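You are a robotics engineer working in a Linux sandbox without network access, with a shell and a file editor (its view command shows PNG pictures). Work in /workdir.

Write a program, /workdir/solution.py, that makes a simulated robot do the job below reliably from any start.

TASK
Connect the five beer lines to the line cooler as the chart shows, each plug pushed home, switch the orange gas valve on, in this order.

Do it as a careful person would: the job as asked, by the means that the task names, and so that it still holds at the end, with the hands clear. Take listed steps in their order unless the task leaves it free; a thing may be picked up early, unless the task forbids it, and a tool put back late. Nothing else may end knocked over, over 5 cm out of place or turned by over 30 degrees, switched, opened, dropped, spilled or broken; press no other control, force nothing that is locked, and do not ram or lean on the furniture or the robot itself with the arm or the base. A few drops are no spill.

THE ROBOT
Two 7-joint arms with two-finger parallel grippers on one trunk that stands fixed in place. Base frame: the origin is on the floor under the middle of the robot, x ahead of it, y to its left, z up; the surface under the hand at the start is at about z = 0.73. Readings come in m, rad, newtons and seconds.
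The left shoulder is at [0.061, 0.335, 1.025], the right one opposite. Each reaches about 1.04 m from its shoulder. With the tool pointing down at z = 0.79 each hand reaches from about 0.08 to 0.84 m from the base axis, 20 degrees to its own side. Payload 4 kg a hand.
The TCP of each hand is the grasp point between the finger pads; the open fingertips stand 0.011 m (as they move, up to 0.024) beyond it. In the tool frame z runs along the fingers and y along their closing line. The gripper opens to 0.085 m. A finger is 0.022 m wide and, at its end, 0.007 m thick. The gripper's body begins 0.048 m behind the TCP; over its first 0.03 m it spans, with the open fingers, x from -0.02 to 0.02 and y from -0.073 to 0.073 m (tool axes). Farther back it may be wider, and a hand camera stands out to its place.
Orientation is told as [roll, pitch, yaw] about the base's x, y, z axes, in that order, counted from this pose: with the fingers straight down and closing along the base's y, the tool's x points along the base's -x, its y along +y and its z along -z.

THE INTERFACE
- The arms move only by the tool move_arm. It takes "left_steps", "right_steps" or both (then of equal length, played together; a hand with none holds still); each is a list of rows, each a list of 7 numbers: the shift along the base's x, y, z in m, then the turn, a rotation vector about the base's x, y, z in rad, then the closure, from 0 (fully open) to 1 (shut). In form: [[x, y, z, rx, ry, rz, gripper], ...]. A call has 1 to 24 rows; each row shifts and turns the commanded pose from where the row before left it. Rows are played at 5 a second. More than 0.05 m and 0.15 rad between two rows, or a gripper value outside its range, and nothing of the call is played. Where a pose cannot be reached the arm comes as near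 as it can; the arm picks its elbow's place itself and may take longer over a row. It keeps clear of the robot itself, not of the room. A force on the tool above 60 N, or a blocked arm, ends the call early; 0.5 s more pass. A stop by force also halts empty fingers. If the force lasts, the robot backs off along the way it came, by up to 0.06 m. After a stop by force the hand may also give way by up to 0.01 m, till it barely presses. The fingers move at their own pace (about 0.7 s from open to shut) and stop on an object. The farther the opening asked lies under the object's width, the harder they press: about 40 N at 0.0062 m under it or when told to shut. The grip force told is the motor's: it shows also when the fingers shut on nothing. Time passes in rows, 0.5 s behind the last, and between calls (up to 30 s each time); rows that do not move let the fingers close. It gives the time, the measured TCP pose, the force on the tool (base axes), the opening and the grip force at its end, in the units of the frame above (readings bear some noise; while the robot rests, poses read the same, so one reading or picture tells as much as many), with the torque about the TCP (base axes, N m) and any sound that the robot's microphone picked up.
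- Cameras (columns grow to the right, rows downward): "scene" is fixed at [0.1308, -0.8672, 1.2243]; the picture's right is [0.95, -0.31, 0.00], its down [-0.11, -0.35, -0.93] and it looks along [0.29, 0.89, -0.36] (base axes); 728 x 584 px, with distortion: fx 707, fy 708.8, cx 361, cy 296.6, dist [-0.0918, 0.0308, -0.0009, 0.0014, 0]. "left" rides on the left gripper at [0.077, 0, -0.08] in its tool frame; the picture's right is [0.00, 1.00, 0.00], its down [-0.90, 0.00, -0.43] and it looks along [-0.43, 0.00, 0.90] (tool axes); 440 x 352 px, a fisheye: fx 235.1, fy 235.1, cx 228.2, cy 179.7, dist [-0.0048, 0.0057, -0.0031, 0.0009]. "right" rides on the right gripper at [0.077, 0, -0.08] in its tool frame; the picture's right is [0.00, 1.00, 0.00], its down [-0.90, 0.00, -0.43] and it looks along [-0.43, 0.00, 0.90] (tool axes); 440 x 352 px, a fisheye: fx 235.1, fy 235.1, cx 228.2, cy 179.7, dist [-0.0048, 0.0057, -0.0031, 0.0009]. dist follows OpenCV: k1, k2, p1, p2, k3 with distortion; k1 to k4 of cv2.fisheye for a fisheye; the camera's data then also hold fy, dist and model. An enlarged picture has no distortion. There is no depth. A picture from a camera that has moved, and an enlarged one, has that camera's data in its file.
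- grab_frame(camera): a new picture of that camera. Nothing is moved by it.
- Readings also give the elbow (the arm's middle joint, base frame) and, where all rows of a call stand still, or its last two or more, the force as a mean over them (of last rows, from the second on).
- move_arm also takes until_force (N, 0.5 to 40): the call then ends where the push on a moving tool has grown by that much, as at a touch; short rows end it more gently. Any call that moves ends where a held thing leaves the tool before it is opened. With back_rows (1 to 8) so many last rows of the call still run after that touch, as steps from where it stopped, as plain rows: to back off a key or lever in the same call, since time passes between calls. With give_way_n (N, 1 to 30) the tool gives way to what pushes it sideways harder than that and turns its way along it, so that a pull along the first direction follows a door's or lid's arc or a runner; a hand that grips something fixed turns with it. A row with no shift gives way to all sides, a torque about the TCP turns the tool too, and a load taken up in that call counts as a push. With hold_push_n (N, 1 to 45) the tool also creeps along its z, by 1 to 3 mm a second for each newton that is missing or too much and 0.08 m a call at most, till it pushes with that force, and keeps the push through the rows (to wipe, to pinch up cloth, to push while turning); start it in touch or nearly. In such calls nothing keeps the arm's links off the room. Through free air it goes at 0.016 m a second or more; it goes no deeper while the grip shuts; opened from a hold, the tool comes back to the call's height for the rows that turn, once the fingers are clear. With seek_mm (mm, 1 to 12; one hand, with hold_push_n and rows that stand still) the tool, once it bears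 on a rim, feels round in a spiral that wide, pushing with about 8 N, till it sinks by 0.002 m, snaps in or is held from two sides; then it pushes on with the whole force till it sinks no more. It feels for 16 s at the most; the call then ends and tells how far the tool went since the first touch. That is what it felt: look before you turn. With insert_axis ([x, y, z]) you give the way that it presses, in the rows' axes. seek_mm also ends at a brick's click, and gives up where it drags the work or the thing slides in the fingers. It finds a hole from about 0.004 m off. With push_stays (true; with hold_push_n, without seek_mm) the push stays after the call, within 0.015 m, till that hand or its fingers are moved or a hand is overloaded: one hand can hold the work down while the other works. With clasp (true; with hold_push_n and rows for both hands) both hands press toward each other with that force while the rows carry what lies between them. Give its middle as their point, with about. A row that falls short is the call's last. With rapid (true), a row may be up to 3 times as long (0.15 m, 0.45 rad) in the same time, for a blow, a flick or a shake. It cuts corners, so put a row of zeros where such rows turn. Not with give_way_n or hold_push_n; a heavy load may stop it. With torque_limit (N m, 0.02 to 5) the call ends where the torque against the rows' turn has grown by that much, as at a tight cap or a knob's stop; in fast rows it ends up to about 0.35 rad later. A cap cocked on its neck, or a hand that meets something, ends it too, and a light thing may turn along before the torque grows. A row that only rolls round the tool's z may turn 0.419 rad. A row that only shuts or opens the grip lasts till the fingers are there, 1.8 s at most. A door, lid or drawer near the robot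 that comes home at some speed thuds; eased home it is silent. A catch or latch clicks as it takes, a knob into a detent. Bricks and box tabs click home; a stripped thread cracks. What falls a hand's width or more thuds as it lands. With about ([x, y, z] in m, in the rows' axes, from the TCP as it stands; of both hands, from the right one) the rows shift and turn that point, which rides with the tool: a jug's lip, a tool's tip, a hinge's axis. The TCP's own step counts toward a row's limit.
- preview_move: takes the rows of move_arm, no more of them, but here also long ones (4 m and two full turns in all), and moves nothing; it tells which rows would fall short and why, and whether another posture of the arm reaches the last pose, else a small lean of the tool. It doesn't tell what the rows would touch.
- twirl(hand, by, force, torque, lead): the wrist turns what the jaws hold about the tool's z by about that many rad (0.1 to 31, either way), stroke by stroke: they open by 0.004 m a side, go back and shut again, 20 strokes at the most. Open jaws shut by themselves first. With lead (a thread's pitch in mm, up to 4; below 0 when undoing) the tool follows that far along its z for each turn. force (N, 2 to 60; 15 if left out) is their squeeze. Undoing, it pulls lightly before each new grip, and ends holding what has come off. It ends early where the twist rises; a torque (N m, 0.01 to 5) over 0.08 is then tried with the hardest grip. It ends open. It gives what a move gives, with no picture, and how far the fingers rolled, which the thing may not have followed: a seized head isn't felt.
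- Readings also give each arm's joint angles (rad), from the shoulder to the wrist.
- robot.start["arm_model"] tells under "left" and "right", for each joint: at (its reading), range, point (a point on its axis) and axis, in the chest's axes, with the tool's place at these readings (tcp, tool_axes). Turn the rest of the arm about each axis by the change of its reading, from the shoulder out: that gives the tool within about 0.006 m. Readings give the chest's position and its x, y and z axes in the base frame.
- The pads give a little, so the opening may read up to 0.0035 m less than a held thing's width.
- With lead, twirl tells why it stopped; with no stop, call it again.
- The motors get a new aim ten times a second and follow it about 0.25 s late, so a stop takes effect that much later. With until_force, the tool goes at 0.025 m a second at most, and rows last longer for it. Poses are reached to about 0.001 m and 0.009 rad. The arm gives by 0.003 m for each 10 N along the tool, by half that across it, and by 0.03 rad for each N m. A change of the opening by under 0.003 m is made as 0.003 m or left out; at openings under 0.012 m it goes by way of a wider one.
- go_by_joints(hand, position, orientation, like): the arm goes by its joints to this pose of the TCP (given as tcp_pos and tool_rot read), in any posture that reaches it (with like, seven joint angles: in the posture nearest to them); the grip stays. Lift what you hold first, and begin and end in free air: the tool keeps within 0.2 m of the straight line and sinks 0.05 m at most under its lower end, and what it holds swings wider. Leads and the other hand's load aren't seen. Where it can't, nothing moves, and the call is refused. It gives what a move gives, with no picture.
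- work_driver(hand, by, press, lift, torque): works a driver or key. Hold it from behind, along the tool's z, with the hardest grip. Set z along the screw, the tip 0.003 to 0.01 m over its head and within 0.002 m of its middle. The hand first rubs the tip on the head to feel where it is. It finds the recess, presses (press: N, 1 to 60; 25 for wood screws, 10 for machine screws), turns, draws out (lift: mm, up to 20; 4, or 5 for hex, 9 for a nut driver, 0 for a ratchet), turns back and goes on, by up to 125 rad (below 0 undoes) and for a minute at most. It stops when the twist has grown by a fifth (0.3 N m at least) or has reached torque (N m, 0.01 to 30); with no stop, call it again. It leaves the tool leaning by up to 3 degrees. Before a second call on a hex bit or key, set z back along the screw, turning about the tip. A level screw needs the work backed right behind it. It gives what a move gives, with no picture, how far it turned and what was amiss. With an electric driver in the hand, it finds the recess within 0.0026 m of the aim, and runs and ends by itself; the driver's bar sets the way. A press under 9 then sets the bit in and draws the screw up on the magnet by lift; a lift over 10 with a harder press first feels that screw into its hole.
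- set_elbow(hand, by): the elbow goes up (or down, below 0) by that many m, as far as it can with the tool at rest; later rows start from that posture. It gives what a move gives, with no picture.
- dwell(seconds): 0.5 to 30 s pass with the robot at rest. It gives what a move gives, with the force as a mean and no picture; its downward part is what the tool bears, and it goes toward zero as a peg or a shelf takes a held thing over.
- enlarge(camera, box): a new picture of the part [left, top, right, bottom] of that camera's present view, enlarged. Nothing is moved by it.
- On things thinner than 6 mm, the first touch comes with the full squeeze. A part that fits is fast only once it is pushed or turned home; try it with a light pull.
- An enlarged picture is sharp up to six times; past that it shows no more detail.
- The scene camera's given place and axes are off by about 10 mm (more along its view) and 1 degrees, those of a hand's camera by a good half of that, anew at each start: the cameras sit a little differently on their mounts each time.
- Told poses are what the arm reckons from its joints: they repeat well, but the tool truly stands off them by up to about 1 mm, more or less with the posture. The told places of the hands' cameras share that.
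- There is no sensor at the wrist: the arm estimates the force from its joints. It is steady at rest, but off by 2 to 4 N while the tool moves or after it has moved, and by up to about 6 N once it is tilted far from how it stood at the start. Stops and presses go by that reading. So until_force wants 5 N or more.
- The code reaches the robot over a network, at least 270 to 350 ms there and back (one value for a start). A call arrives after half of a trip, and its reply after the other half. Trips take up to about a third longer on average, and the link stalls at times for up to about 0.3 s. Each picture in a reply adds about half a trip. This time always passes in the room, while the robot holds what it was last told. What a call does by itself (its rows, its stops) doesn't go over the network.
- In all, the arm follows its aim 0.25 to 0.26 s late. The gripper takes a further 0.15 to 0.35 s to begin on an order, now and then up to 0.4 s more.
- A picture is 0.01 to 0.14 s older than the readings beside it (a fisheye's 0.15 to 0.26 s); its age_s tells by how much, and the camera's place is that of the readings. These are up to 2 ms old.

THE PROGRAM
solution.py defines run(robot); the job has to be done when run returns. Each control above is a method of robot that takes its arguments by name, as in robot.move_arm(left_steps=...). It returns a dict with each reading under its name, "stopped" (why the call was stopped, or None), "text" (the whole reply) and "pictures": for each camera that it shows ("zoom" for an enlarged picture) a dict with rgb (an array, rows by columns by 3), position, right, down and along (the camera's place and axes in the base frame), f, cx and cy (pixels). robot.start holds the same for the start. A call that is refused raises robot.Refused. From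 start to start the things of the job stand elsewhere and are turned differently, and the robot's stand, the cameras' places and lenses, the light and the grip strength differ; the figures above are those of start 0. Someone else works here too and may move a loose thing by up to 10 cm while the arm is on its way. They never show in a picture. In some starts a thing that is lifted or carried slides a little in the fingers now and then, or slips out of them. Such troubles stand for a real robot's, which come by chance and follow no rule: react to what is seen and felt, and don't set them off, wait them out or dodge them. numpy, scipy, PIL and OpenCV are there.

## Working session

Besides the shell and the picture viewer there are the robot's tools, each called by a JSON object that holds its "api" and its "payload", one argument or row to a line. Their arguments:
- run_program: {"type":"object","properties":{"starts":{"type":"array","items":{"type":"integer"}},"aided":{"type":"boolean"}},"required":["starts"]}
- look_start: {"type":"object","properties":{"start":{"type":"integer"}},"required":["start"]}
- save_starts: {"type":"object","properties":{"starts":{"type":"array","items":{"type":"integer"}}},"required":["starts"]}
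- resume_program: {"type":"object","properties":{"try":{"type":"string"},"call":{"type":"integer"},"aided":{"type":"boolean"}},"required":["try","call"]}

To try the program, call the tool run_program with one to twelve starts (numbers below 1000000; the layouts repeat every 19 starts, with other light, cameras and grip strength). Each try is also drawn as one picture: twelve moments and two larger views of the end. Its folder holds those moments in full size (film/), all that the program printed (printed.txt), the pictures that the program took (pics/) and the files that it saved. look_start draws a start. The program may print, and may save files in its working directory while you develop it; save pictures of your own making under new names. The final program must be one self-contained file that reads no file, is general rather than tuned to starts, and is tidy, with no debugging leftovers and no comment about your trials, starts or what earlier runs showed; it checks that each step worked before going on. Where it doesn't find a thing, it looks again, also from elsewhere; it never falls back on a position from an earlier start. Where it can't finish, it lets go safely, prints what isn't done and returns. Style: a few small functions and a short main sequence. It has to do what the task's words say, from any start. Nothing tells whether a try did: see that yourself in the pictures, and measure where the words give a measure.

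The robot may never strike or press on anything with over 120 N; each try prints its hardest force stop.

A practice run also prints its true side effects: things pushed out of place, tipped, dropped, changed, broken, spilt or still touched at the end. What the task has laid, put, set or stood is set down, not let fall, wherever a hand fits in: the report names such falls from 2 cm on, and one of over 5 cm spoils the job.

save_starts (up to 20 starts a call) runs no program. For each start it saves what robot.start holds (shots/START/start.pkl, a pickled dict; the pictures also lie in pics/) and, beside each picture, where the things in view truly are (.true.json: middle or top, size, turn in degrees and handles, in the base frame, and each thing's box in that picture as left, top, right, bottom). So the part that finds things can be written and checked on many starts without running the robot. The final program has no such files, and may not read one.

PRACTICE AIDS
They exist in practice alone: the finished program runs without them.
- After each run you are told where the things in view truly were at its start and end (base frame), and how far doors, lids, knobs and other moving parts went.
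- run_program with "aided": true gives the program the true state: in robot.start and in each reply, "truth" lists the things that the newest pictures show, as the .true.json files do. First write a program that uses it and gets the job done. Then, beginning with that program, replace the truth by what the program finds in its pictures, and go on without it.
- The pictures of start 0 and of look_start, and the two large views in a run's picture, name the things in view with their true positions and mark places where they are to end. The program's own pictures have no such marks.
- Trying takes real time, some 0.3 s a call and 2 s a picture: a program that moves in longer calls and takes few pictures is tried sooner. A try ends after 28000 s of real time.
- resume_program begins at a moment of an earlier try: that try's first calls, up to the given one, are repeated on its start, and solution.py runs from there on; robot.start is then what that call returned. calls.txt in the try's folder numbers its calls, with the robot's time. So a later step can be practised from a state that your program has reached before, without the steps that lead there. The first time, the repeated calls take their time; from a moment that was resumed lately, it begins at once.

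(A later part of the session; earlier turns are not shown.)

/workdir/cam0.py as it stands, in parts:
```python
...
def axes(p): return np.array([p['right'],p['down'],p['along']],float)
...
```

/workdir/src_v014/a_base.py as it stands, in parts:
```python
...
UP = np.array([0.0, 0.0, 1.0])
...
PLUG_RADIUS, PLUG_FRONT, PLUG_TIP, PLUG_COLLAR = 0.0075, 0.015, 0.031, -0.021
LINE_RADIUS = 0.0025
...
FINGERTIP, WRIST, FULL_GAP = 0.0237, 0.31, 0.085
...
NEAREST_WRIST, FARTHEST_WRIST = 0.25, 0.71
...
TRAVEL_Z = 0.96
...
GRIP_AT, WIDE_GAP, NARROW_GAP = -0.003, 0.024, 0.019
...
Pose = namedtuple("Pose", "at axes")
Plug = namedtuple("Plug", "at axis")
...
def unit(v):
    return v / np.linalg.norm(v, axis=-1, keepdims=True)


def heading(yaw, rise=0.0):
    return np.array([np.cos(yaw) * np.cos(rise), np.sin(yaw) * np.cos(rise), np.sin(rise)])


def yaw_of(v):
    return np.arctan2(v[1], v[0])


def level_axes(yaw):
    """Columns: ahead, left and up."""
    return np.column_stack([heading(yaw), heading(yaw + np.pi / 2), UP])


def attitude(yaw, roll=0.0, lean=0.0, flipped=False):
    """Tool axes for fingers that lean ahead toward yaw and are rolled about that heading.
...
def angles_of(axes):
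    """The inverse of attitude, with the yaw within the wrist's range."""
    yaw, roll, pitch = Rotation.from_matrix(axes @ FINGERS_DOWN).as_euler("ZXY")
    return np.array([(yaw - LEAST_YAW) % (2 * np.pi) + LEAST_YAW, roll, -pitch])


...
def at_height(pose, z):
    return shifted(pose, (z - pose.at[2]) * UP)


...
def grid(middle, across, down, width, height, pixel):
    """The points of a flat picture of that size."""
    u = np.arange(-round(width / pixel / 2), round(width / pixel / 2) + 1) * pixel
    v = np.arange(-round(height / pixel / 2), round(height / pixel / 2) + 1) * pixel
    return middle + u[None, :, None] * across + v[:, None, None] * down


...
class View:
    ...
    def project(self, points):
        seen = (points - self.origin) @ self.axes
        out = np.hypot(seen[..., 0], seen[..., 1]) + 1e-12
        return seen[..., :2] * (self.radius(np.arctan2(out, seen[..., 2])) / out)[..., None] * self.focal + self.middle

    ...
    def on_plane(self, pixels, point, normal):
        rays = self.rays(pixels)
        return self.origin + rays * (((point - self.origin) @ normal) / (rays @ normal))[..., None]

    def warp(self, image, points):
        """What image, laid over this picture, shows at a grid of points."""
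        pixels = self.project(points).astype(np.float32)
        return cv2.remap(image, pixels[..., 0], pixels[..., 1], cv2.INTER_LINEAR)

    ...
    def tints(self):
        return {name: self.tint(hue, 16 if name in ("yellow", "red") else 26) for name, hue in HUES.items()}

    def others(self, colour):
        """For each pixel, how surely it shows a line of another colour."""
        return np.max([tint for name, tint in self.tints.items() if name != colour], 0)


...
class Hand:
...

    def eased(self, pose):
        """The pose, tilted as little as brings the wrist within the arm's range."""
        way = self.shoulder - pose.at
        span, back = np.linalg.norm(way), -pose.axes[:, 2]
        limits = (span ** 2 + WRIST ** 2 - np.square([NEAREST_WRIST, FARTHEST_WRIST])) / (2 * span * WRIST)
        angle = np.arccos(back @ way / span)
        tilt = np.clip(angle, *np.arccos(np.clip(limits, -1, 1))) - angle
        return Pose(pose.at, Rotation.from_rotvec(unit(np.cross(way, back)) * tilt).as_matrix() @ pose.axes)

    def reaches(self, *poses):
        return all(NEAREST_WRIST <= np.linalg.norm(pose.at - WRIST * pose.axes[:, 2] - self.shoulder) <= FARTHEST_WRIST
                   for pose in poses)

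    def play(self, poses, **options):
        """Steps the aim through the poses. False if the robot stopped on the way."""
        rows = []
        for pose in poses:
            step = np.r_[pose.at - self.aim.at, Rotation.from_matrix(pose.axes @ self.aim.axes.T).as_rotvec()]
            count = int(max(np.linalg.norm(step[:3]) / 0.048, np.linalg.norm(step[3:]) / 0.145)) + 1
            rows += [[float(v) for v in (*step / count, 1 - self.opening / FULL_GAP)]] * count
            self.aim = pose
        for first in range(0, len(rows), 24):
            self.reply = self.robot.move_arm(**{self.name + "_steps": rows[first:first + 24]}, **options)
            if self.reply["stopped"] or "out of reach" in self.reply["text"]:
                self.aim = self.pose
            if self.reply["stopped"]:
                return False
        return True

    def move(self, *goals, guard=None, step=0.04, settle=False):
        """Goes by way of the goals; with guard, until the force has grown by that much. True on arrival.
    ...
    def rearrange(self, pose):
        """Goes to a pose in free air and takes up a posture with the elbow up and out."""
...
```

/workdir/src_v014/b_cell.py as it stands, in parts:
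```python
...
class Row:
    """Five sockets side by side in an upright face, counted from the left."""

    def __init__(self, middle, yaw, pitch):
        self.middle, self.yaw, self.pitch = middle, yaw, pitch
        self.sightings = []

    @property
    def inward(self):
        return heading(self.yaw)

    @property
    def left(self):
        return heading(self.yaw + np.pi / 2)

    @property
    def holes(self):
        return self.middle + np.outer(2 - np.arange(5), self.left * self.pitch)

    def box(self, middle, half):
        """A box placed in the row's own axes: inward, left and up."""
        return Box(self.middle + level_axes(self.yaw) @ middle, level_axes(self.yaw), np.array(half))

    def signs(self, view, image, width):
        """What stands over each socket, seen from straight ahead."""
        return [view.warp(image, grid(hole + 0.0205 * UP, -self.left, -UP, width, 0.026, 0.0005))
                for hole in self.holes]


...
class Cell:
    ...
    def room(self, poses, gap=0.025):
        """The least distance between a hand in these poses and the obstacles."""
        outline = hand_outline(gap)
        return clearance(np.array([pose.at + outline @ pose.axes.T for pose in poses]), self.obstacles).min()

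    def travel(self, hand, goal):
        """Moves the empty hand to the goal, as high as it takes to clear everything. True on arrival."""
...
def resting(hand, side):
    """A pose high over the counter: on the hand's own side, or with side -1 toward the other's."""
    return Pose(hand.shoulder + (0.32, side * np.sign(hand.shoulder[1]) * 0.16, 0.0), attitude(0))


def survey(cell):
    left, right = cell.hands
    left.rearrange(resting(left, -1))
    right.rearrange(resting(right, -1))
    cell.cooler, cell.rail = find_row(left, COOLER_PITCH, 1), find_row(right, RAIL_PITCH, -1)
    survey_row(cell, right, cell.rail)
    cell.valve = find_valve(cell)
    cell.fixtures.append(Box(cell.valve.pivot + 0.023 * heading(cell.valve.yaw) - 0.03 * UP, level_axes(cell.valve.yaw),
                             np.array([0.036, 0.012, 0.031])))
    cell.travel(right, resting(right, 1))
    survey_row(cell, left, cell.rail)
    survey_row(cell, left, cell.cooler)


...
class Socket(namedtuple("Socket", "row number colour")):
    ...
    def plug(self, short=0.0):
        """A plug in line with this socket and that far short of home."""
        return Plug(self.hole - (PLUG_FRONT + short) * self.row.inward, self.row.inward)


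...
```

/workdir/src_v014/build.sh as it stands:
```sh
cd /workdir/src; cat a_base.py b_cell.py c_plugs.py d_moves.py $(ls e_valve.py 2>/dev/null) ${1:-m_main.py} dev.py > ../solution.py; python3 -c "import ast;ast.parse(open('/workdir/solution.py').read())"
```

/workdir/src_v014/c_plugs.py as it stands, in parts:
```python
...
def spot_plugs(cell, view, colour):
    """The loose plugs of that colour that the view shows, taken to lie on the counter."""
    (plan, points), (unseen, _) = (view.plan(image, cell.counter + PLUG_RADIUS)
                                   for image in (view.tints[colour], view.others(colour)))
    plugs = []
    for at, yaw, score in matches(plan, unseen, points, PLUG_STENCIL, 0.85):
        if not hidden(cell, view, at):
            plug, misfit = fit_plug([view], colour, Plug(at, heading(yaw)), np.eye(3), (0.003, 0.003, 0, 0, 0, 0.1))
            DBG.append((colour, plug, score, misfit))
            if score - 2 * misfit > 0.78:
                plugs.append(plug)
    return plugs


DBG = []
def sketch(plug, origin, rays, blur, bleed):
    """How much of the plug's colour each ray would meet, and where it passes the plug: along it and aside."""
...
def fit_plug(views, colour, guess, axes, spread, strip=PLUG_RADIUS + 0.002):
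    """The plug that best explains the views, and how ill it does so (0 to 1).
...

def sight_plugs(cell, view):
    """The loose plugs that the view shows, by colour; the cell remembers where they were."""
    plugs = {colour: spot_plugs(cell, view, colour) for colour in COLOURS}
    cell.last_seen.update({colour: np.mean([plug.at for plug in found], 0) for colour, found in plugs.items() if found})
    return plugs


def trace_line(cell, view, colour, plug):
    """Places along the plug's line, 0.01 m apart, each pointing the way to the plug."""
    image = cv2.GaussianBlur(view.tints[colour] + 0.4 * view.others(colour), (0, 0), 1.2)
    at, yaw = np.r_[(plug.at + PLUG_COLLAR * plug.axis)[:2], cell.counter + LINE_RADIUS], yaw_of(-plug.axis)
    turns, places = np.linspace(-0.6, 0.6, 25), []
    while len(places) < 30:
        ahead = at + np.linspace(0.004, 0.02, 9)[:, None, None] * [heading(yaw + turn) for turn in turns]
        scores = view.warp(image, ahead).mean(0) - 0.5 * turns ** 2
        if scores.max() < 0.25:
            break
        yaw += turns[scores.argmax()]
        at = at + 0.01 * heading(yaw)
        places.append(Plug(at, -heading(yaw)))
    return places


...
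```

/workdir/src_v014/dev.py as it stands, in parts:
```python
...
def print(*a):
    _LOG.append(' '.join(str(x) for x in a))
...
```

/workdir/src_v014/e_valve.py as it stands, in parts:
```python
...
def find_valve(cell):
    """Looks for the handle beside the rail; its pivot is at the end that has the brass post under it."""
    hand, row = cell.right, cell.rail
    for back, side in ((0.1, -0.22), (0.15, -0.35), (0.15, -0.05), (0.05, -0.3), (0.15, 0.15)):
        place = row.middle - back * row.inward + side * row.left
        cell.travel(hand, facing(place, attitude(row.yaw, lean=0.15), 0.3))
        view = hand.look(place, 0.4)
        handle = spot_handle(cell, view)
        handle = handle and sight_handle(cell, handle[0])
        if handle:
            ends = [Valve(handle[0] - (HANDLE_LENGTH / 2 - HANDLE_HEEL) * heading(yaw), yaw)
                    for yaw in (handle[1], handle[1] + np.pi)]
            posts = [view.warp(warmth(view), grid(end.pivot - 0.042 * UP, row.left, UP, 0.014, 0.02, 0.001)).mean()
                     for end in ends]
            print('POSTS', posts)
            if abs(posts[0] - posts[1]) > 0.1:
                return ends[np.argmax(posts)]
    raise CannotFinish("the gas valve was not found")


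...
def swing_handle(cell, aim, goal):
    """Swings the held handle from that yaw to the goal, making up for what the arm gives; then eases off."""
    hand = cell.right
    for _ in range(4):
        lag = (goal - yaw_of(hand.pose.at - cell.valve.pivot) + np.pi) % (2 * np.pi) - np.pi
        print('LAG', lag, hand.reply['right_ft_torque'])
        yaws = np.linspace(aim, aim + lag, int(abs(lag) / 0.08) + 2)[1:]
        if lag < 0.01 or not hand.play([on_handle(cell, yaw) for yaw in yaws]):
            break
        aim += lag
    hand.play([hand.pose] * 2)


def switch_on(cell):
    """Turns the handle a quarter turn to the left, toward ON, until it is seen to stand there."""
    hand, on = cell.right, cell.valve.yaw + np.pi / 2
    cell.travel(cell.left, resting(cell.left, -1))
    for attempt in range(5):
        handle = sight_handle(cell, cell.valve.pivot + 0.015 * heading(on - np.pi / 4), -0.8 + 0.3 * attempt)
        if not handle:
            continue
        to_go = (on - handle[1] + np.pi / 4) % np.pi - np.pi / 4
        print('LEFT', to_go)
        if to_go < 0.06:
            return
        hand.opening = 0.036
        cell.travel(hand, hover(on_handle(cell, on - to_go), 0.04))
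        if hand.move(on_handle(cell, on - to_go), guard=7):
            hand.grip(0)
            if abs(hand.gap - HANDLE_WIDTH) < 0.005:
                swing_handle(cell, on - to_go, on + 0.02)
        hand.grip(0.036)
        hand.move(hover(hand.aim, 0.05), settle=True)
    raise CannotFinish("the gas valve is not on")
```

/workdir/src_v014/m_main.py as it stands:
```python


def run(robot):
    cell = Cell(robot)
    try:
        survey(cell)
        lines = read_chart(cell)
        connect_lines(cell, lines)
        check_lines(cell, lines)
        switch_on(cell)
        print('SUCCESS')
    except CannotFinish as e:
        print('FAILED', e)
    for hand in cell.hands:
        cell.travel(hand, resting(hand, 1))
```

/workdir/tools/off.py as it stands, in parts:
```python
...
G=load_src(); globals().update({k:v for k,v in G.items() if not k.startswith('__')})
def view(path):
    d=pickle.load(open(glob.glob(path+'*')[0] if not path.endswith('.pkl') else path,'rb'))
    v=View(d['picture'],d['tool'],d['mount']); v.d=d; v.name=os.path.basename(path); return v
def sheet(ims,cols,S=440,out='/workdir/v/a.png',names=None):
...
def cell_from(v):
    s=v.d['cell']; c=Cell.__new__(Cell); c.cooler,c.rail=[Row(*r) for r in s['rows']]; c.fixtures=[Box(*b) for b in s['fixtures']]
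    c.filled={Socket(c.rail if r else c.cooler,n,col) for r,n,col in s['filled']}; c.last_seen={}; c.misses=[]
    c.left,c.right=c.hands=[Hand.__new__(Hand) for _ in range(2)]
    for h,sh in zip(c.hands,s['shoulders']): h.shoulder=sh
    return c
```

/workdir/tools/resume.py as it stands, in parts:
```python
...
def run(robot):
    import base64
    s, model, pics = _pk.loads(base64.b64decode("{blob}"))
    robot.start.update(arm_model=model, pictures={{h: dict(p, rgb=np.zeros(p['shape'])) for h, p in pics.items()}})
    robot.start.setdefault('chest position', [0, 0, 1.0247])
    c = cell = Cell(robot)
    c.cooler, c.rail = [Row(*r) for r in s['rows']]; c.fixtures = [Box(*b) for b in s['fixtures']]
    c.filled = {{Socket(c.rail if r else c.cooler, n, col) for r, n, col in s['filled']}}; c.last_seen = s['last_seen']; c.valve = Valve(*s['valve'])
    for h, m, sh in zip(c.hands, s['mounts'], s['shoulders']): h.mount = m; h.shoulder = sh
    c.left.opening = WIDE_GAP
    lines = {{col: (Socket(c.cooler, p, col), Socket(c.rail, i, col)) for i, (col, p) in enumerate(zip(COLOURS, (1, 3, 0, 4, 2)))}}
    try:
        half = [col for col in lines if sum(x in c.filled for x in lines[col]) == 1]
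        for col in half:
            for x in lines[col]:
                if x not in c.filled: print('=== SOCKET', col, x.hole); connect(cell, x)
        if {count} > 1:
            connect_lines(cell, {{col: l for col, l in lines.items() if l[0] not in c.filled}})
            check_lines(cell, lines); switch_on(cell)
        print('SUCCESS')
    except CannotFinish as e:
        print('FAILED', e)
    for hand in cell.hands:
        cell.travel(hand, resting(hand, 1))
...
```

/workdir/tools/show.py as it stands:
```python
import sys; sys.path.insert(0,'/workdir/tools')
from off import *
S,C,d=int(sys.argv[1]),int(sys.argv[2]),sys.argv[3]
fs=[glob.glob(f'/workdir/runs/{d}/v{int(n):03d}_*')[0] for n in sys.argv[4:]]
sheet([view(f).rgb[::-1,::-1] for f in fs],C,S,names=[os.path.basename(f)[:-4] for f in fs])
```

```bash
cd /workdir/src; python3 - <<'EOF'
import re
def sub(path, old, new, count=1):
    s = open(path).read()
    assert s.count(old) >= 1, (path, old[:60])
    open(path, 'w').write(s.replace(old, new, count))
def replace_def(path, name, new):
    s = open(path).read()
    m = re.search(r'^def ' + name + r'\(.*?(?=^def |^class |^# -----|^[A-Z]\w* = |\Z)', s, re.S | re.M)
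    assert m, name
    tail = '\n\n\n' if m.end() < len(s) else '\n'
    open(path, 'w').write(s[:m.start()] + (new.strip('\n') + tail if new else '') + s[m.end():])
open('/workdir/tools/ed.py', 'w').write('''import re
def sub(path, old, new, count=1):
    s = open(path).read()
    assert s.count(old) >= 1, (path, old[:60])
    open(path, 'w').write(s.replace(old, new, count))
def replace_def(path, name, new):
    s = open(path).read()
    m = re.search(r'^def ' + name + r'\\(.*?(?=^def |^class |^# -----|^[A-Z]\\w* = |\\Z)', s, re.S | re.M)
    assert m, name
    tail = '\\n\\n\\n' if m.end() < len(s) else '\\n'
    open(path, 'w').write(s[:m.start()] + (new.strip('\\n') + tail if new else '') + s[m.end():])
''')

# ---- base
sub('a_base.py', '''            if self.reply["stopped"] or "out of reach" in self.reply["text"]:
                self.aim = self.pose
            if self.reply["stopped"]:
                return False
''', '''            if self.reply["stopped"] or "out of reach" in self.reply["text"]:
                self.aim = self.pose
                return False
''')
sub('a_base.py', '''    def eased(self, pose):''', '''    @property
    def contorted(self):
        """Whether the arm has left the posture with the elbow up and out, from which it reaches everything."""
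        joints = self.reply[self.name + "_joint angles"]
        return joints[1] < 0.1 or joints[2] > -0.3 or joints[5] < 0.3 or np.abs(joints).max() > 3.0

    def eased(self, pose):''')
sub('a_base.py', '''    def reaches(self, *poses):
        return all(NEAREST_WRIST <= np.linalg.norm(pose.at - WRIST * pose.axes[:, 2] - self.shoulder) <= FARTHEST_WRIST
                   for pose in poses)
''', '''    def reaches(self, *poses):
        return all(NEAREST_WRIST <= np.linalg.norm(pose.at - WRIST * pose.axes[:, 2] - self.shoulder) <= FARTHEST_WRIST
                   for pose in poses)

    def turns_to(self, pose):
        """Whether the last joint has the range for that yaw; it has more to the right where the arm points there."""
        return np.clip(yaw_of(pose.at - self.shoulder) - 0.75, -1.45, -0.8) < angles_of(pose.axes)[0] < 3.8
''')
# ---- cell
replace_def('b_cell.py', 'resting', '''
def ready(hand):
    """A pose high over the counter, between the shoulder and the middle."""
    return Pose(hand.shoulder + (0.32, -0.16 * np.sign(hand.shoulder[1]), 0.0), attitude(0))


def park(cell):
    """Takes the right hand out of the left one's way."""
    cell.travel(cell.right, Pose(cell.right.shoulder + (0.25, -0.3, 0.0), attitude(0)))


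def unwind(cell):
    """Brings the left arm back to its usual posture, if it has left that."""
    hand = cell.left
    if hand.contorted:
        hand.move(at_height(hand.aim, max(hand.aim.at[2], TRAVEL_Z + 0.04)))
        hand.rearrange(ready(hand))
''')
sub('b_cell.py', 'left.rearrange(resting(left, -1))', 'left.rearrange(ready(left))')
sub('b_cell.py', 'right.rearrange(resting(right, -1))', 'right.rearrange(ready(right))')
sub('b_cell.py', 'cell.travel(right, resting(right, 1))', 'park(cell)')
sub('e_valve.py', '    cell.travel(cell.left, resting(cell.left, -1))\n', '    unwind(cell)\n    cell.travel(cell.left, ready(cell.left))\n')
sub('e_valve.py', "print('POSTS', posts)", "print('POSTS', posts)  # DEV")
sub('e_valve.py', "hand.reply['right_ft_torque'])", "hand.reply['right_ft_torque'])  # DEV")
sub('e_valve.py', "print('LEFT', to_go)", "print('LEFT', to_go)  # DEV")
sub('m_main.py', '''    for hand in cell.hands:
        cell.travel(hand, resting(hand, 1))
''', '''    unwind(cell)
    cell.travel(cell.left, ready(cell.left))
    park(cell)
''')
sub('../tools/resume.py', '''    for hand in cell.hands:
        cell.travel(hand, resting(hand, 1))
''', '''    unwind(cell); cell.travel(cell.left, ready(cell.left))
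''')
sub('../tools/resume.py', "    c.left.opening = WIDE_GAP\n", "    c.left.opening = WIDE_GAP; park(cell)\n")
# ---- seeing
sub('c_plugs.py', "DBG.append((colour, plug, score, misfit))", "DBG.append((colour, plug, score, misfit))  # DEV")
sub('c_plugs.py', "DBG = []\n", "DBG = []  # DEV\n")
sub('c_plugs.py', '''def sight_plugs(cell, view):''', '''def locate_plug(cell, views, colour, plug):
    """The plug, so far known from the first view alone, as both views show it; or None.

    It may lie flat, on top of lines, or nose down with its tail held up by its own line.
    """
    ray = (views[0].origin - plug.at) / (views[0].origin - plug.at)[2]
    best, least, floor = None, 0.13, cell.counter + PLUG_RADIUS
    for lift, droop in ((0, 0), (0.005, 0.25), (0.012, 0.55), (0.01, 0), (0.019, 0.9), (0.022, 0.2)):
        guess = Plug(plug.at + lift * ray, unit(plug.axis - np.tan(droop) * ray))
        fit, misfit = fit_plug(views, colour, guess, level_axes(yaw_of(guess.axis)), (0.003, 0.002, 0.001, 0, 0.03, 0.05))
        print('MISFIT2', lift, droop, round(misfit, 3), _pl(fit), _err(fit, colour))  # DEV
        if misfit < least and fit.at[2] > floor - 0.002:
            best, least = Plug(np.r_[fit.at[:2], max(fit.at[2], floor)], fit.axis), misfit - 0.01
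        if least < 0.055:
            break
    return best


def sight_plugs(cell, view):''')
replace_def('c_plugs.py', 'trace_line', '''
def trace_line(cell, view, colour, plug, steps=26):
    """Places along the plug's line, 0.01 m apart, each pointing the way to the plug.

    The best few hundred paths are followed side by side, which bridges the stretches where the line is covered.
    """
    image = cv2.GaussianBlur(view.tints[colour] + 0.4 * view.others(colour), (0, 0), 1.0)
    tail = plug.at + np.outer((PLUG_COLLAR, PLUG_COLLAR - 0.01), plug.axis)
    start, onward = view.on_plane(view.project(tail), (cell.counter + LINE_RADIUS) * UP, UP)
    turns, paths = np.linspace(-0.7, 0.7, 15), np.array([[start, start + 1e-4 * unit(onward - start)]])
    scores, peaks, best, most = np.zeros(1), np.zeros(1), paths[0], 0
    while len(paths) and paths.shape[1] < steps + 2:
        yaws = yaw_of((paths[:, -1] - paths[:, -2]).T)[:, None] + turns
        strides = 0.01 * np.stack([np.cos(yaws), np.sin(yaws), 0 * yaws], -1)
        ends = paths[:, -1:] + strides
        seen = np.mean([view.warp(image, ends - k * strides) for k in (0, 0.33, 0.67)], 0)
        fresh = np.linalg.norm(ends[:, :, None] - paths[:, None], axis=-1).min(-1) > 0.006
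        totals = (scores[:, None] + seen * fresh - 0.4 - 0.7 * turns ** 2).ravel()
        order = np.argsort(-totals)
        order = order[totals[order] > peaks[order // len(turns)] - 2.0]
        cells = np.round(np.c_[ends.reshape(-1, 3)[order] / 0.003, yaws.ravel()[order] / 0.25])
        order = order[np.sort(np.unique(cells, axis=0, return_index=True)[1])[:200]]
        paths = np.concatenate([paths[order // len(turns)], ends.reshape(-1, 1, 3)[order]], 1)
        scores, peaks = totals[order], np.maximum(peaks[order // len(turns)], totals[order])
        if len(paths) and scores[0] > most:
            best, most = paths[0], scores[0]
    return [Plug(at, unit(nearer - farther)) for nearer, at, farther in zip(best[1:], best[2:], best[3:])]


def centre_on_line(view, colour, place):
    """The place moved sideways to where the view shows the line, which may hang in the air."""
    strip = grid(place.at, np.cross(UP, place.axis), place.axis, 0.04, 0.016, 0.001)
    shown = ndimage.gaussian_filter1d(view.warp(view.tints[colour], strip).mean(0), 1.5)
    middle = strip[len(strip) // 2]
    return Plug(middle[np.argmax(shown - 15 * np.linalg.norm(middle - place.at, axis=1))], place.axis)
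''')
EOF
cat > ../tools/t_loc.py <<'EOF'
import sys,time; sys.path.insert(0,'/workdir/tools')
from off import *
import re
cur={}
def _err(plug, colour):
    t=[x for x in cur['T'] or [] if x['name']==colour+' plug']
    if not t: return ''
    x=min(t,key=lambda x: np.linalg.norm(plug.at+.005*plug.axis-x['centre']))
    return f"err {np.round(1000*(plug.at+.005*plug.axis-x['centre']),1)} tilt {x.get('tilt')}"
def _pl(p): return f"{p.at} yaw {np.degrees(yaw_of(p.axis)):.0f} rise {np.degrees(np.arcsin(p.axis[2])):.1f}"
G['_err']=_err; G['_pl']=_pl; L=[]; G['print']=lambda *a: L.append(a)
for run in sys.argv[1:]:
    log=open(f'/workdir/runs/{run}/log.txt').read().split('\n'); col=None; last=None; n=0
    for l in log:
        if l.startswith('==='): col=l.split()[2]
        if m:=re.match(r'  PIC (v\d+_find_plug)',l): last=m[1]
        if m:=re.match(r'  find_plug -> \[(.*?)\] yaw (\S+)',l): plug=Plug(np.array([float(x) for x in m[1].split()]),heading(np.radians(float(m[2])))); first=True
        if (m:=re.match(r'  PIC (v\d+_close_in)',l)) and first:
            first=False; vs=[view(f'/workdir/runs/{run}/{k}') for k in (last,m[1])]; c=cell_from(vs[0]); cur['T']=vs[1].d['truth']; L.clear(); t=time.time()
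            p=locate_plug(c,vs,col,plug); n+=1
            e=_err(p,col) if p else ''
            big=(not p) or (e and (np.abs(np.array(re.search(r'\[(.*?)\]',e)[1].split(),float)).max()>2 or not 86<float(e.split()[-1])<94))
            if big: print(run,m[1],col,p and _pl(p),e or _err(plug,col),[a[3] for a in L],round(time.time()-t,1))
    print(run,n)
EOF
cd ..; python3 tools/t_loc.py 014_start18 014_start7 014_start3 014_start11 014_start5 2>&1 | sed 's/np.float64//g' | cut -c1-220
```

```text
014_start18 v109_close_in purple [ 0.3445 -0.2695  0.7378] yaw -108 rise -2.7 err [-1.  -1.2 -4.4] tilt 71 [(0.064)] 0.2
014_start18 v113_close_in purple [ 0.353  -0.2722  0.7501] yaw -45 rise -36.7 err [-1.1 -0.  -0.9] tilt 53 [(0.144), (0.1), (0.052)] 0.7
014_start18 v119_close_in purple [ 0.3396 -0.2829  0.7495] yaw -56 rise -34.5 err [-1.1  0.6 -0.3] tilt 56 [(0.132), (0.086), (0.046)] 0.7
014_start18 v126_close_in purple [ 0.3374 -0.2842  0.7495] yaw -55 rise -34.8 err [-1.3  0.4 -0.3] tilt 56 [(0.124), (0.087), (0.054)] 0.6
014_start18 17
014_start7 v057_close_in green [0.426  0.077  0.7476] yaw 16 rise -28.5 err [0.2 1.2 0.2] tilt 63 [(0.134), (0.131), (0.085), (0.136), (0.199), (0.119)] 1.5
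014_start7 v059_close_in green [0.4266 0.0766 0.7472] yaw 16 rise -28.1 err [ 0.9  0.8 -0.2] tilt 63 [(0.177), (0.072), (0.051)] 0.6
014_start7 7
014_start3 v122_close_in purple [0.4965 0.1407 0.7384] yaw 9 rise -5.2 err [ 0.4  0.5 -0.1] tilt 84 [(0.052)] 0.2
014_start3 v130_close_in yellow [0.3814 0.2859 0.7417] yaw 142 rise -11.6 err [-1.4 -0.1  0.7] tilt 75 [(0.072), (0.065), (0.094), (0.079), (0.196), (0.097)] 1.5
014_start3 18
014_start11 v024_close_in red [ 0.2507 -0.0207  0.7376] yaw 163 rise -3.5 err [-0.  -0.2  0.3] tilt 86 [(0.062)] 0.2
014_start11 v071_close_in green [0.3512 0.0527 0.7374] yaw -87 rise -0.8 err [ 0.4  0.7 -0.6] tilt 86 [(0.033)] 0.2
014_start11 v075_close_in purple [0.4057 0.3464 0.7374] yaw 90 rise -0.0 err [-1.4  2.4 -0.6] tilt 90 [(0.05)] 0.2
014_start11 15
014_start5 v075_close_in blue [0.3601 0.2224 0.7418] yaw 119 rise -14.6 err [-0.2  1.7 -1.5] tilt 72 [(0.049)] 0.3
014_start5 12
```

```bash
cd /workdir; python3 - <<'EOF'
import sys; sys.path.insert(0,'/workdir/tools')
from ed import *
sub('src/c_plugs.py', '''        if least < 0.055:
            break
''', '')
EOF
python3 tools/t_loc.py 014_start18 014_start7 014_start3 014_start11 014_start5 014_start0 012_start12 2>&1 | sed 's/np.float64//g' | cut -c1-220
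cat > tools/t_trace.py <<'EOF'
import sys,time; sys.path.insert(0,'/workdir/tools')
from off import *
import re
ims=[];names=[]
for run in sys.argv[1:]:
    log=open(f'/workdir/runs/{run}/log.txt').read().split('\n'); seen=[]
    for l in log:
        if l.startswith('==='): col=l.split()[2]
        if m:=re.match(r'  find_plug -> \[(.*?)\] yaw (\S+)',l): plug=Plug(np.array([float(x) for x in m[1].split()]),heading(np.radians(float(m[2]))))
        if (m:=re.match(r'  PIC (v\d+_pull_clear)',l)) and not any(np.linalg.norm(plug.at-p)<0.012 for p in seen):
            seen.append(plug.at); v=view(f'/workdir/runs/{run}/{m[1]}'); c=cell_from(v); t=time.time(); line=trace_line(c,v,col,plug)
            im=np.ascontiguousarray(v.rgb.clip(0,255).astype(np.uint8))
            for p in line: cv2.circle(im,tuple(int(x) for x in v.project(p.at)),2,(255,255,255),-1)
            cv2.circle(im,tuple(int(x) for x in v.project(plug.at)),5,(0,255,255),1)
            ims.append(im[::-1,::-1]); names.append(f'{run} {m[1][:4]} {len(line)} {time.time()-t:.1f}s')
sheet(ims[:12],4,380,names=names)
EOF
python3 tools/t_trace.py 014_start18 014_start7 014_start3 014_start11 014_start5
```

```text
014_start18 v109_close_in purple [ 0.3449 -0.2683  0.7425] yaw -108 rise -18.7 err [-0.6  0.2 -1.1] tilt 71 [(0.064), (0.042), (0.041), (0.06), (0.094), (0.064)] 1.2
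014_start18 v113_close_in purple [ 0.353  -0.2722  0.7501] yaw -45 rise -36.7 err [-1.1 -0.  -0.9] tilt 53 [(0.144), (0.1), (0.052), (0.141), (0.054), (0.096)] 1.3
014_start18 v119_close_in purple [ 0.3396 -0.2829  0.7495] yaw -56 rise -34.5 err [-1.1  0.6 -0.3] tilt 56 [(0.132), (0.086), (0.046), (0.121), (0.059), (0.082)] 1.3
014_start18 v126_close_in purple [ 0.3374 -0.2842  0.7495] yaw -55 rise -34.8 err [-1.3  0.4 -0.3] tilt 56 [(0.124), (0.087), (0.054), (0.119), (0.068), (0.092)] 1.2
014_start18 17
014_start7 v057_close_in green [0.426  0.077  0.7476] yaw 16 rise -28.5 err [0.2 1.2 0.2] tilt 63 [(0.134), (0.131), (0.085), (0.136), (0.199), (0.119)] 1.5
014_start7 v059_close_in green [0.4266 0.0766 0.7472] yaw 16 rise -28.1 err [ 0.9  0.8 -0.2] tilt 63 [(0.177), (0.072), (0.051), (0.171), (0.135), (0.101)] 1.3
014_start7 7
014_start3 v122_close_in purple [0.4965 0.1407 0.7384] yaw 9 rise -5.2 err [ 0.4  0.5 -0.1] tilt 84 [(0.052), (0.057), (0.092), (0.06), (0.249), (0.175)] 1.3
014_start3 v130_close_in yellow [0.3814 0.2859 0.7417] yaw 142 rise -11.6 err [-1.4 -0.1  0.7] tilt 75 [(0.072), (0.065), (0.094), (0.079), (0.196), (0.097)] 1.4
014_start3 18
014_start11 v024_close_in red [ 0.2507 -0.0207  0.7376] yaw 163 rise -3.5 err [-0.  -0.2  0.3] tilt 86 [(0.062), (0.068), (0.14), (0.067), (0.203), (0.165)] 1.3
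014_start11 v071_close_in green [0.3512 0.0527 0.7374] yaw -87 rise -0.8 err [ 0.4  0.7 -0.6] tilt 86 [(0.033), (0.041), (0.082), (0.046), (0.184), (0.1)] 1.2
014_start11 v075_close_in purple [0.4057 0.3464 0.7374] yaw 90 rise -0.0 err [-1.4  2.4 -0.6] tilt 90 [(0.05), (0.065), (0.104), (0.067), (0.247), (0.113)] 1.0
014_start11 15
014_start5 v075_close_in blue [0.3603 0.2222 0.742 ] yaw 119 rise -17.6 err [-0.1  1.3 -1.5] tilt 72 [(0.049), (0.035), (0.095), (0.059), (0.166), (0.134)] 1.3
014_start5 12
014_start0 2
012_start12 12
```

View /workdir/v/a.png

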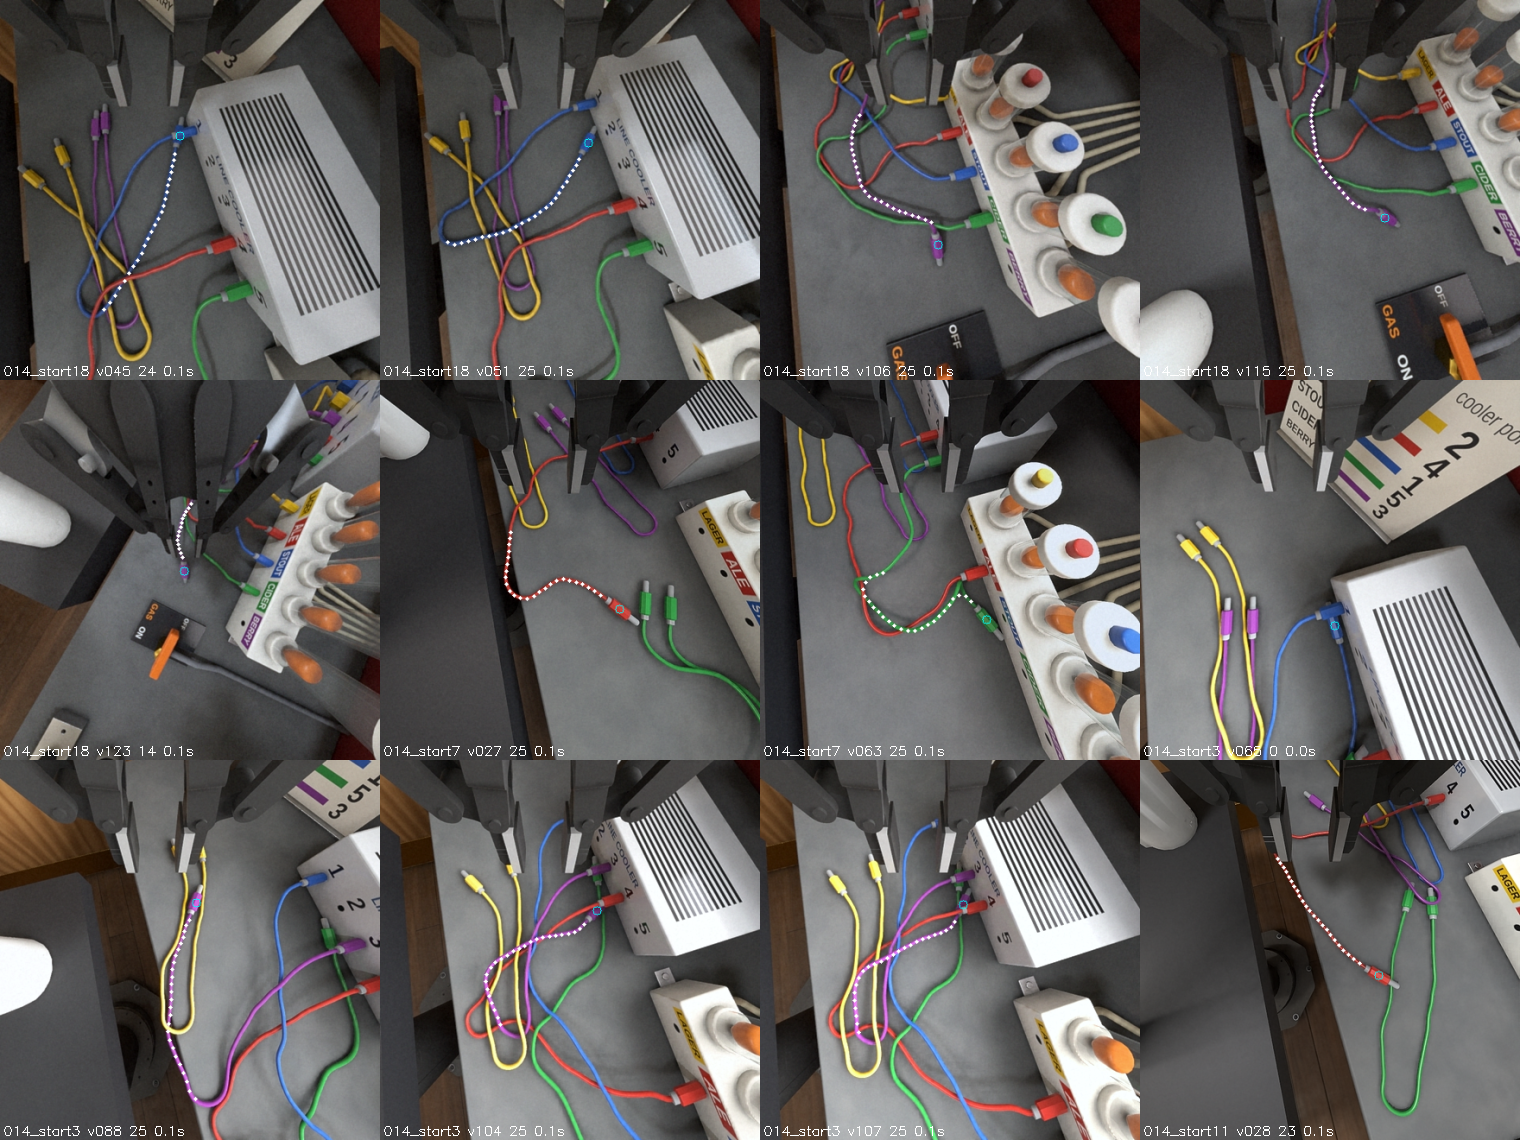

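```bash
cd /workdir; awk '/PIC v033_/{f=1} f{print} /PIC v035_/{exit}' runs/014_start3/log.txt | cut -c1-300 | grep -v "^MISFIT\|^WAYS"; echo; awk '/PIC v095_/{f=1} f{print} /PIC v097_/{exit}' runs/014_start3/log.txt | cut -c1-300 | grep -v "^MISFIT\|^WAYS"; python3 tools/show.py 400 4 014_start3 34 35 96 93
```

```text
  PIC v033_take_plug call 80
SLID [-0.4 -0.1  0.2] err [-0.4  0.8 -0. ] tilt 92
  measure_held -> [-0.0017 -0.0001  0.0208] lean 0.323 d [ 0.3 -0.1 -0.3] -0.025 err [-0.4  0.8 -0. ] tilt 92
   m82 174.6 carry l n25 [ 0.4623 -0.0395  0.7893] [ 0.   -0.    0.35] e [0.8 0.7 0.1] F [ 0.9 -0.4 -1.3] 0.0148 sw 0.36 [ 0.6  0.8 -0.5  1.7  1.1  0.7  1.4]  
  PIC v034_plug_in call 83
SLID [0.7 0.1 1.4] err [ 1.1  0.6 -1.1] tilt 95
  measure_held -> [-0.0032  0.0001  0.0201] lean 0.275 d [-1.2  0.1 -1. ] -0.072 err [ 1.1  0.6 -1.1] tilt 95
HOLE [-0.   0.4  0.9] None
   m84 178.1 lay_down l n2 [ 0.412  -0.0392  0.7898] [ 0.   -0.    0.35] e [-0.3  0.4  0.5] F [ 0.9 -1.2 -2.1] 0.0148 sw 0.33   
   m85 180.2 lay_down l n1 [ 0.4119 -0.0398  0.7589] [ 0.   -0.    0.35] e [-0.4 -0.2  1.7] F [-0.4  0.1  2.6] 0.0148 sw 0.31   
   m86 182.3 let_go l n3 [ 0.4122 -0.0389  0.7571] [ 0.   -0.    0.35] e [-0.1  0.7 -0.1] F [ 1.5 -0.7 -0.5] 0.0403 sw 0.31   
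   m87 183.9 let_go l n4 [ 0.3944 -0.0391  0.8041] [ 0.   -0.    0.35] e [-0.8  0.5 -0.1] F [ 1.5 -1.6 -2.3] 0.0403 sw 0.33   
   m88 187.9 look_down l n16 [0.3545 0.122  0.9471] [ 1.3   0.   -0.16] e [ 0.4 -1.   0. ] F [ 1.2 -1.3 -0.3] 0.0245 sw 0.23   
  PIC v035_find_plug call 89

  PIC v095_take_plug call 354
SLID [-0.4 -0.1 -0. ] err [-0.9 -0.4  0.6] tilt 90
  measure_held -> [-0.0021 -0.0001  0.0223] lean 0.348 d [ 0.4 -0.1 -0.1] -0.003 err [-0.9 -0.4  0.6] tilt 90
   m356 861.1 carry l n28 [ 0.4617 -0.219   0.7897] [0.   0.   0.35] e [ 0.6  1.2 -0.5] F [ 0.9 -2.4 -0.3] 0.0148 sw 0.69 [ 0.8  1.1 -0.7  1.1  1.1  1.2  1.5]  
  PIC v096_plug_in call 357
SLID [-0.5 -0.2  0.6] err [ 0.2 -0.2  0.4] tilt 94
  measure_held -> [-0.0022 -0.0002  0.0216] lean 0.297 d [ 0.3 -0.2 -0.8] -0.054 err [ 0.2 -0.2  0.4] tilt 94
HOLE [-0.   0.3  0.8] None
   m358 864.6 lay_down l n2 [ 0.4119 -0.2194  0.7906] [0.   0.   0.35] e [ 0.2 -0.3  0.9] F [ 0.8 -2.6 -2.2] 0.0148 sw 0.68   
   m359 866.7 lay_down l n1 [ 0.4123 -0.2194  0.7583] [0.   0.   0.35] e [ 0.6 -0.3  1.1] F [-0.7 -1.6  1.6] 0.0148 sw 0.67   
   m360 868.9 let_go l n3 [ 0.4122 -0.2191  0.7575] [0.   0.   0.35] e [ 0.5 -0.   0.3] F [-0.7 -1.4 -0.6] 0.0239 sw 0.67   
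   m361 870.6 let_go l n4 [ 0.3944 -0.2199  0.8042] [0.   0.   0.35] e [-0.1 -0.8  0.1] F [ 0.4 -2.  -2.4] 0.0239 sw 0.66   
   m363 877.2 look_down l n25 [0.2918 0.3624 0.9488] [ 2.4   0.   -0.15] e [-0.3  0.2  1.7] F [ 0.6 -4.1 -2.2] 0.0236 sw -0.05   
  PIC v097_find_plug call 364
```

View /workdir/v/a.png

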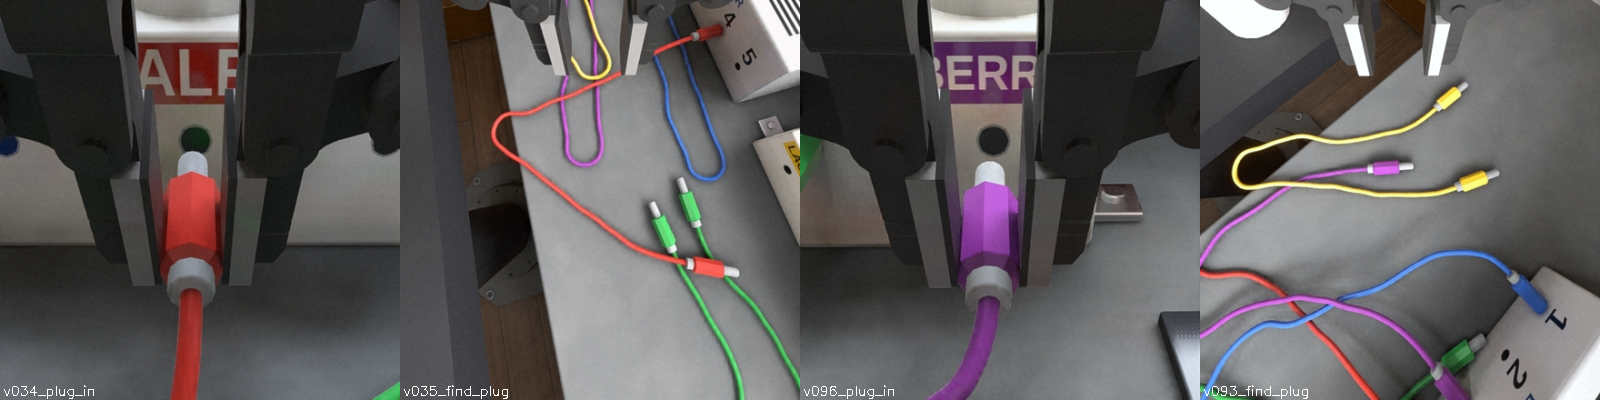

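```bash
cd /workdir; python3 - <<'EOF'
import re,glob
for run in sorted(glob.glob('runs/01[24]_*')):
    out=[];t0=0;prev=0;dur=0;col=''
    for l in open(run+'/log.txt'):
        if l.startswith('==='): col=l.split()[2][:3]
        if m:=re.match(r'   m\d+ (\S+) (\w+)',l):
            if m[2]=='carry': dur=float(m[1])-prev; c=True
            else: c=False
            prev=float(m[1])
        if (m:=re.match(r'SLID .* tilt (\d+)',l) or re.match(r'  measure_held -> \[.* tilt (\d+)',l)) and c:
            out.append(f'{col}{dur:.0f}s:{int(m[1])-90:+d}'); c=False
    print(run[5:],' '.join(out))
EOF
cat > /tmp/t.py <<'EOF'
import sys; sys.path.insert(0,'/workdir/tools')
from off import *
v=view('/workdir/runs/014_start3/v034'); c=cell_from(v)
for row,name in ((c.cooler,'cooler'),(c.rail,'rail')):
  for g in (-0.003,-0.006):
    s=Socket(row,2,'x'); c.filled=set()
    o=[]
    for lean in (0.1,0.15,0.2,0.25,0.3,0.35,0.43):
        ax=attitude(row.yaw,0,lean); p=Pose(s.plug().at+g*row.inward-0.0205*ax[:,2],ax); o.append((lean,round(1000*c.room([p],0.015),1)))
    print(name,g,o)
EOF
python3 /tmp/t.py | sed 's/np.float64//g'
```

```text
012_start0 red18s:+1
012_start12 red17s:+3 red8s:+1 gre11s:+1 gre16s:+1 yel14s:+2 yel15s:+0 pur14s:+1 pur35s:+2 blu10s:+1 blu29s:+3
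012_start15 red20s:+2 red7s:+0 gre13s:+1 gre13s:+1 blu11s:+1
012_start18 red21s:+1 red8s:+1 gre13s:+0 gre14s:+1 blu7s:+0
012_start3 red16s:+1 red12s:+3 red6s:+0 gre14s:+10 gre14s:+1 blu9s:+4
012_start5 red16s:+1 red14s:+1 gre13s:+0
014_start0 red18s:+1 red13s:+0
014_start11 red24s:-1 red11s:+1 gre16s:+1 gre15s:-3
014_start18 red22s:+1 red8s:+3 gre14s:+1 gre14s:+1 blu8s:+0 blu23s:+1 yel16s:+2 yel26s:+1 pur14s:+1 pur33s:+35
014_start3 red17s:+1 red15s:+5 red7s:+0 gre7s:+1 gre21s:-1 blu10s:+1 blu24s:+1 pur12s:+1 pur30s:+4 pur22s:-1 yel14s:+2 yel21s:-5
014_start5 red16s:+1 red15s:+0 gre15s:+1 gre16s:+1 yel18s:+1 yel27s:+1 pur14s:+1 pur34s:-3 blu9s:-1 blu23s:-4
014_start7 red22s:+1 red11s:+0 gre15s:+4 gre13s:-42 gre17s:-26
cooler -0.003 [(0.1, (1.7)), (0.15, (3.4)), (0.2, (5.1)), (0.25, (6.6)), (0.3, (6.5)), (0.35, (6.6)), (0.43, (6.7))]
cooler -0.006 [(0.1, (4.7)), (0.15, (6.4)), (0.2, (8.1)), (0.25, (9.6)), (0.3, (9.5)), (0.35, (9.6)), (0.43, (9.7))]
rail -0.003 [(0.1, (-21.6)), (0.15, (-17.9)), (0.2, (-12.2)), (0.25, (-6.5)), (0.3, (-0.7)), (0.35, (5.1)), (0.43, (6.7))]
rail -0.006 [(0.1, (-20.4)), (0.15, (-14.9)), (0.2, (-9.2)), (0.25, (-3.5)), (0.3, (2.3)), (0.35, (8.1)), (0.43, (9.7))]
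```

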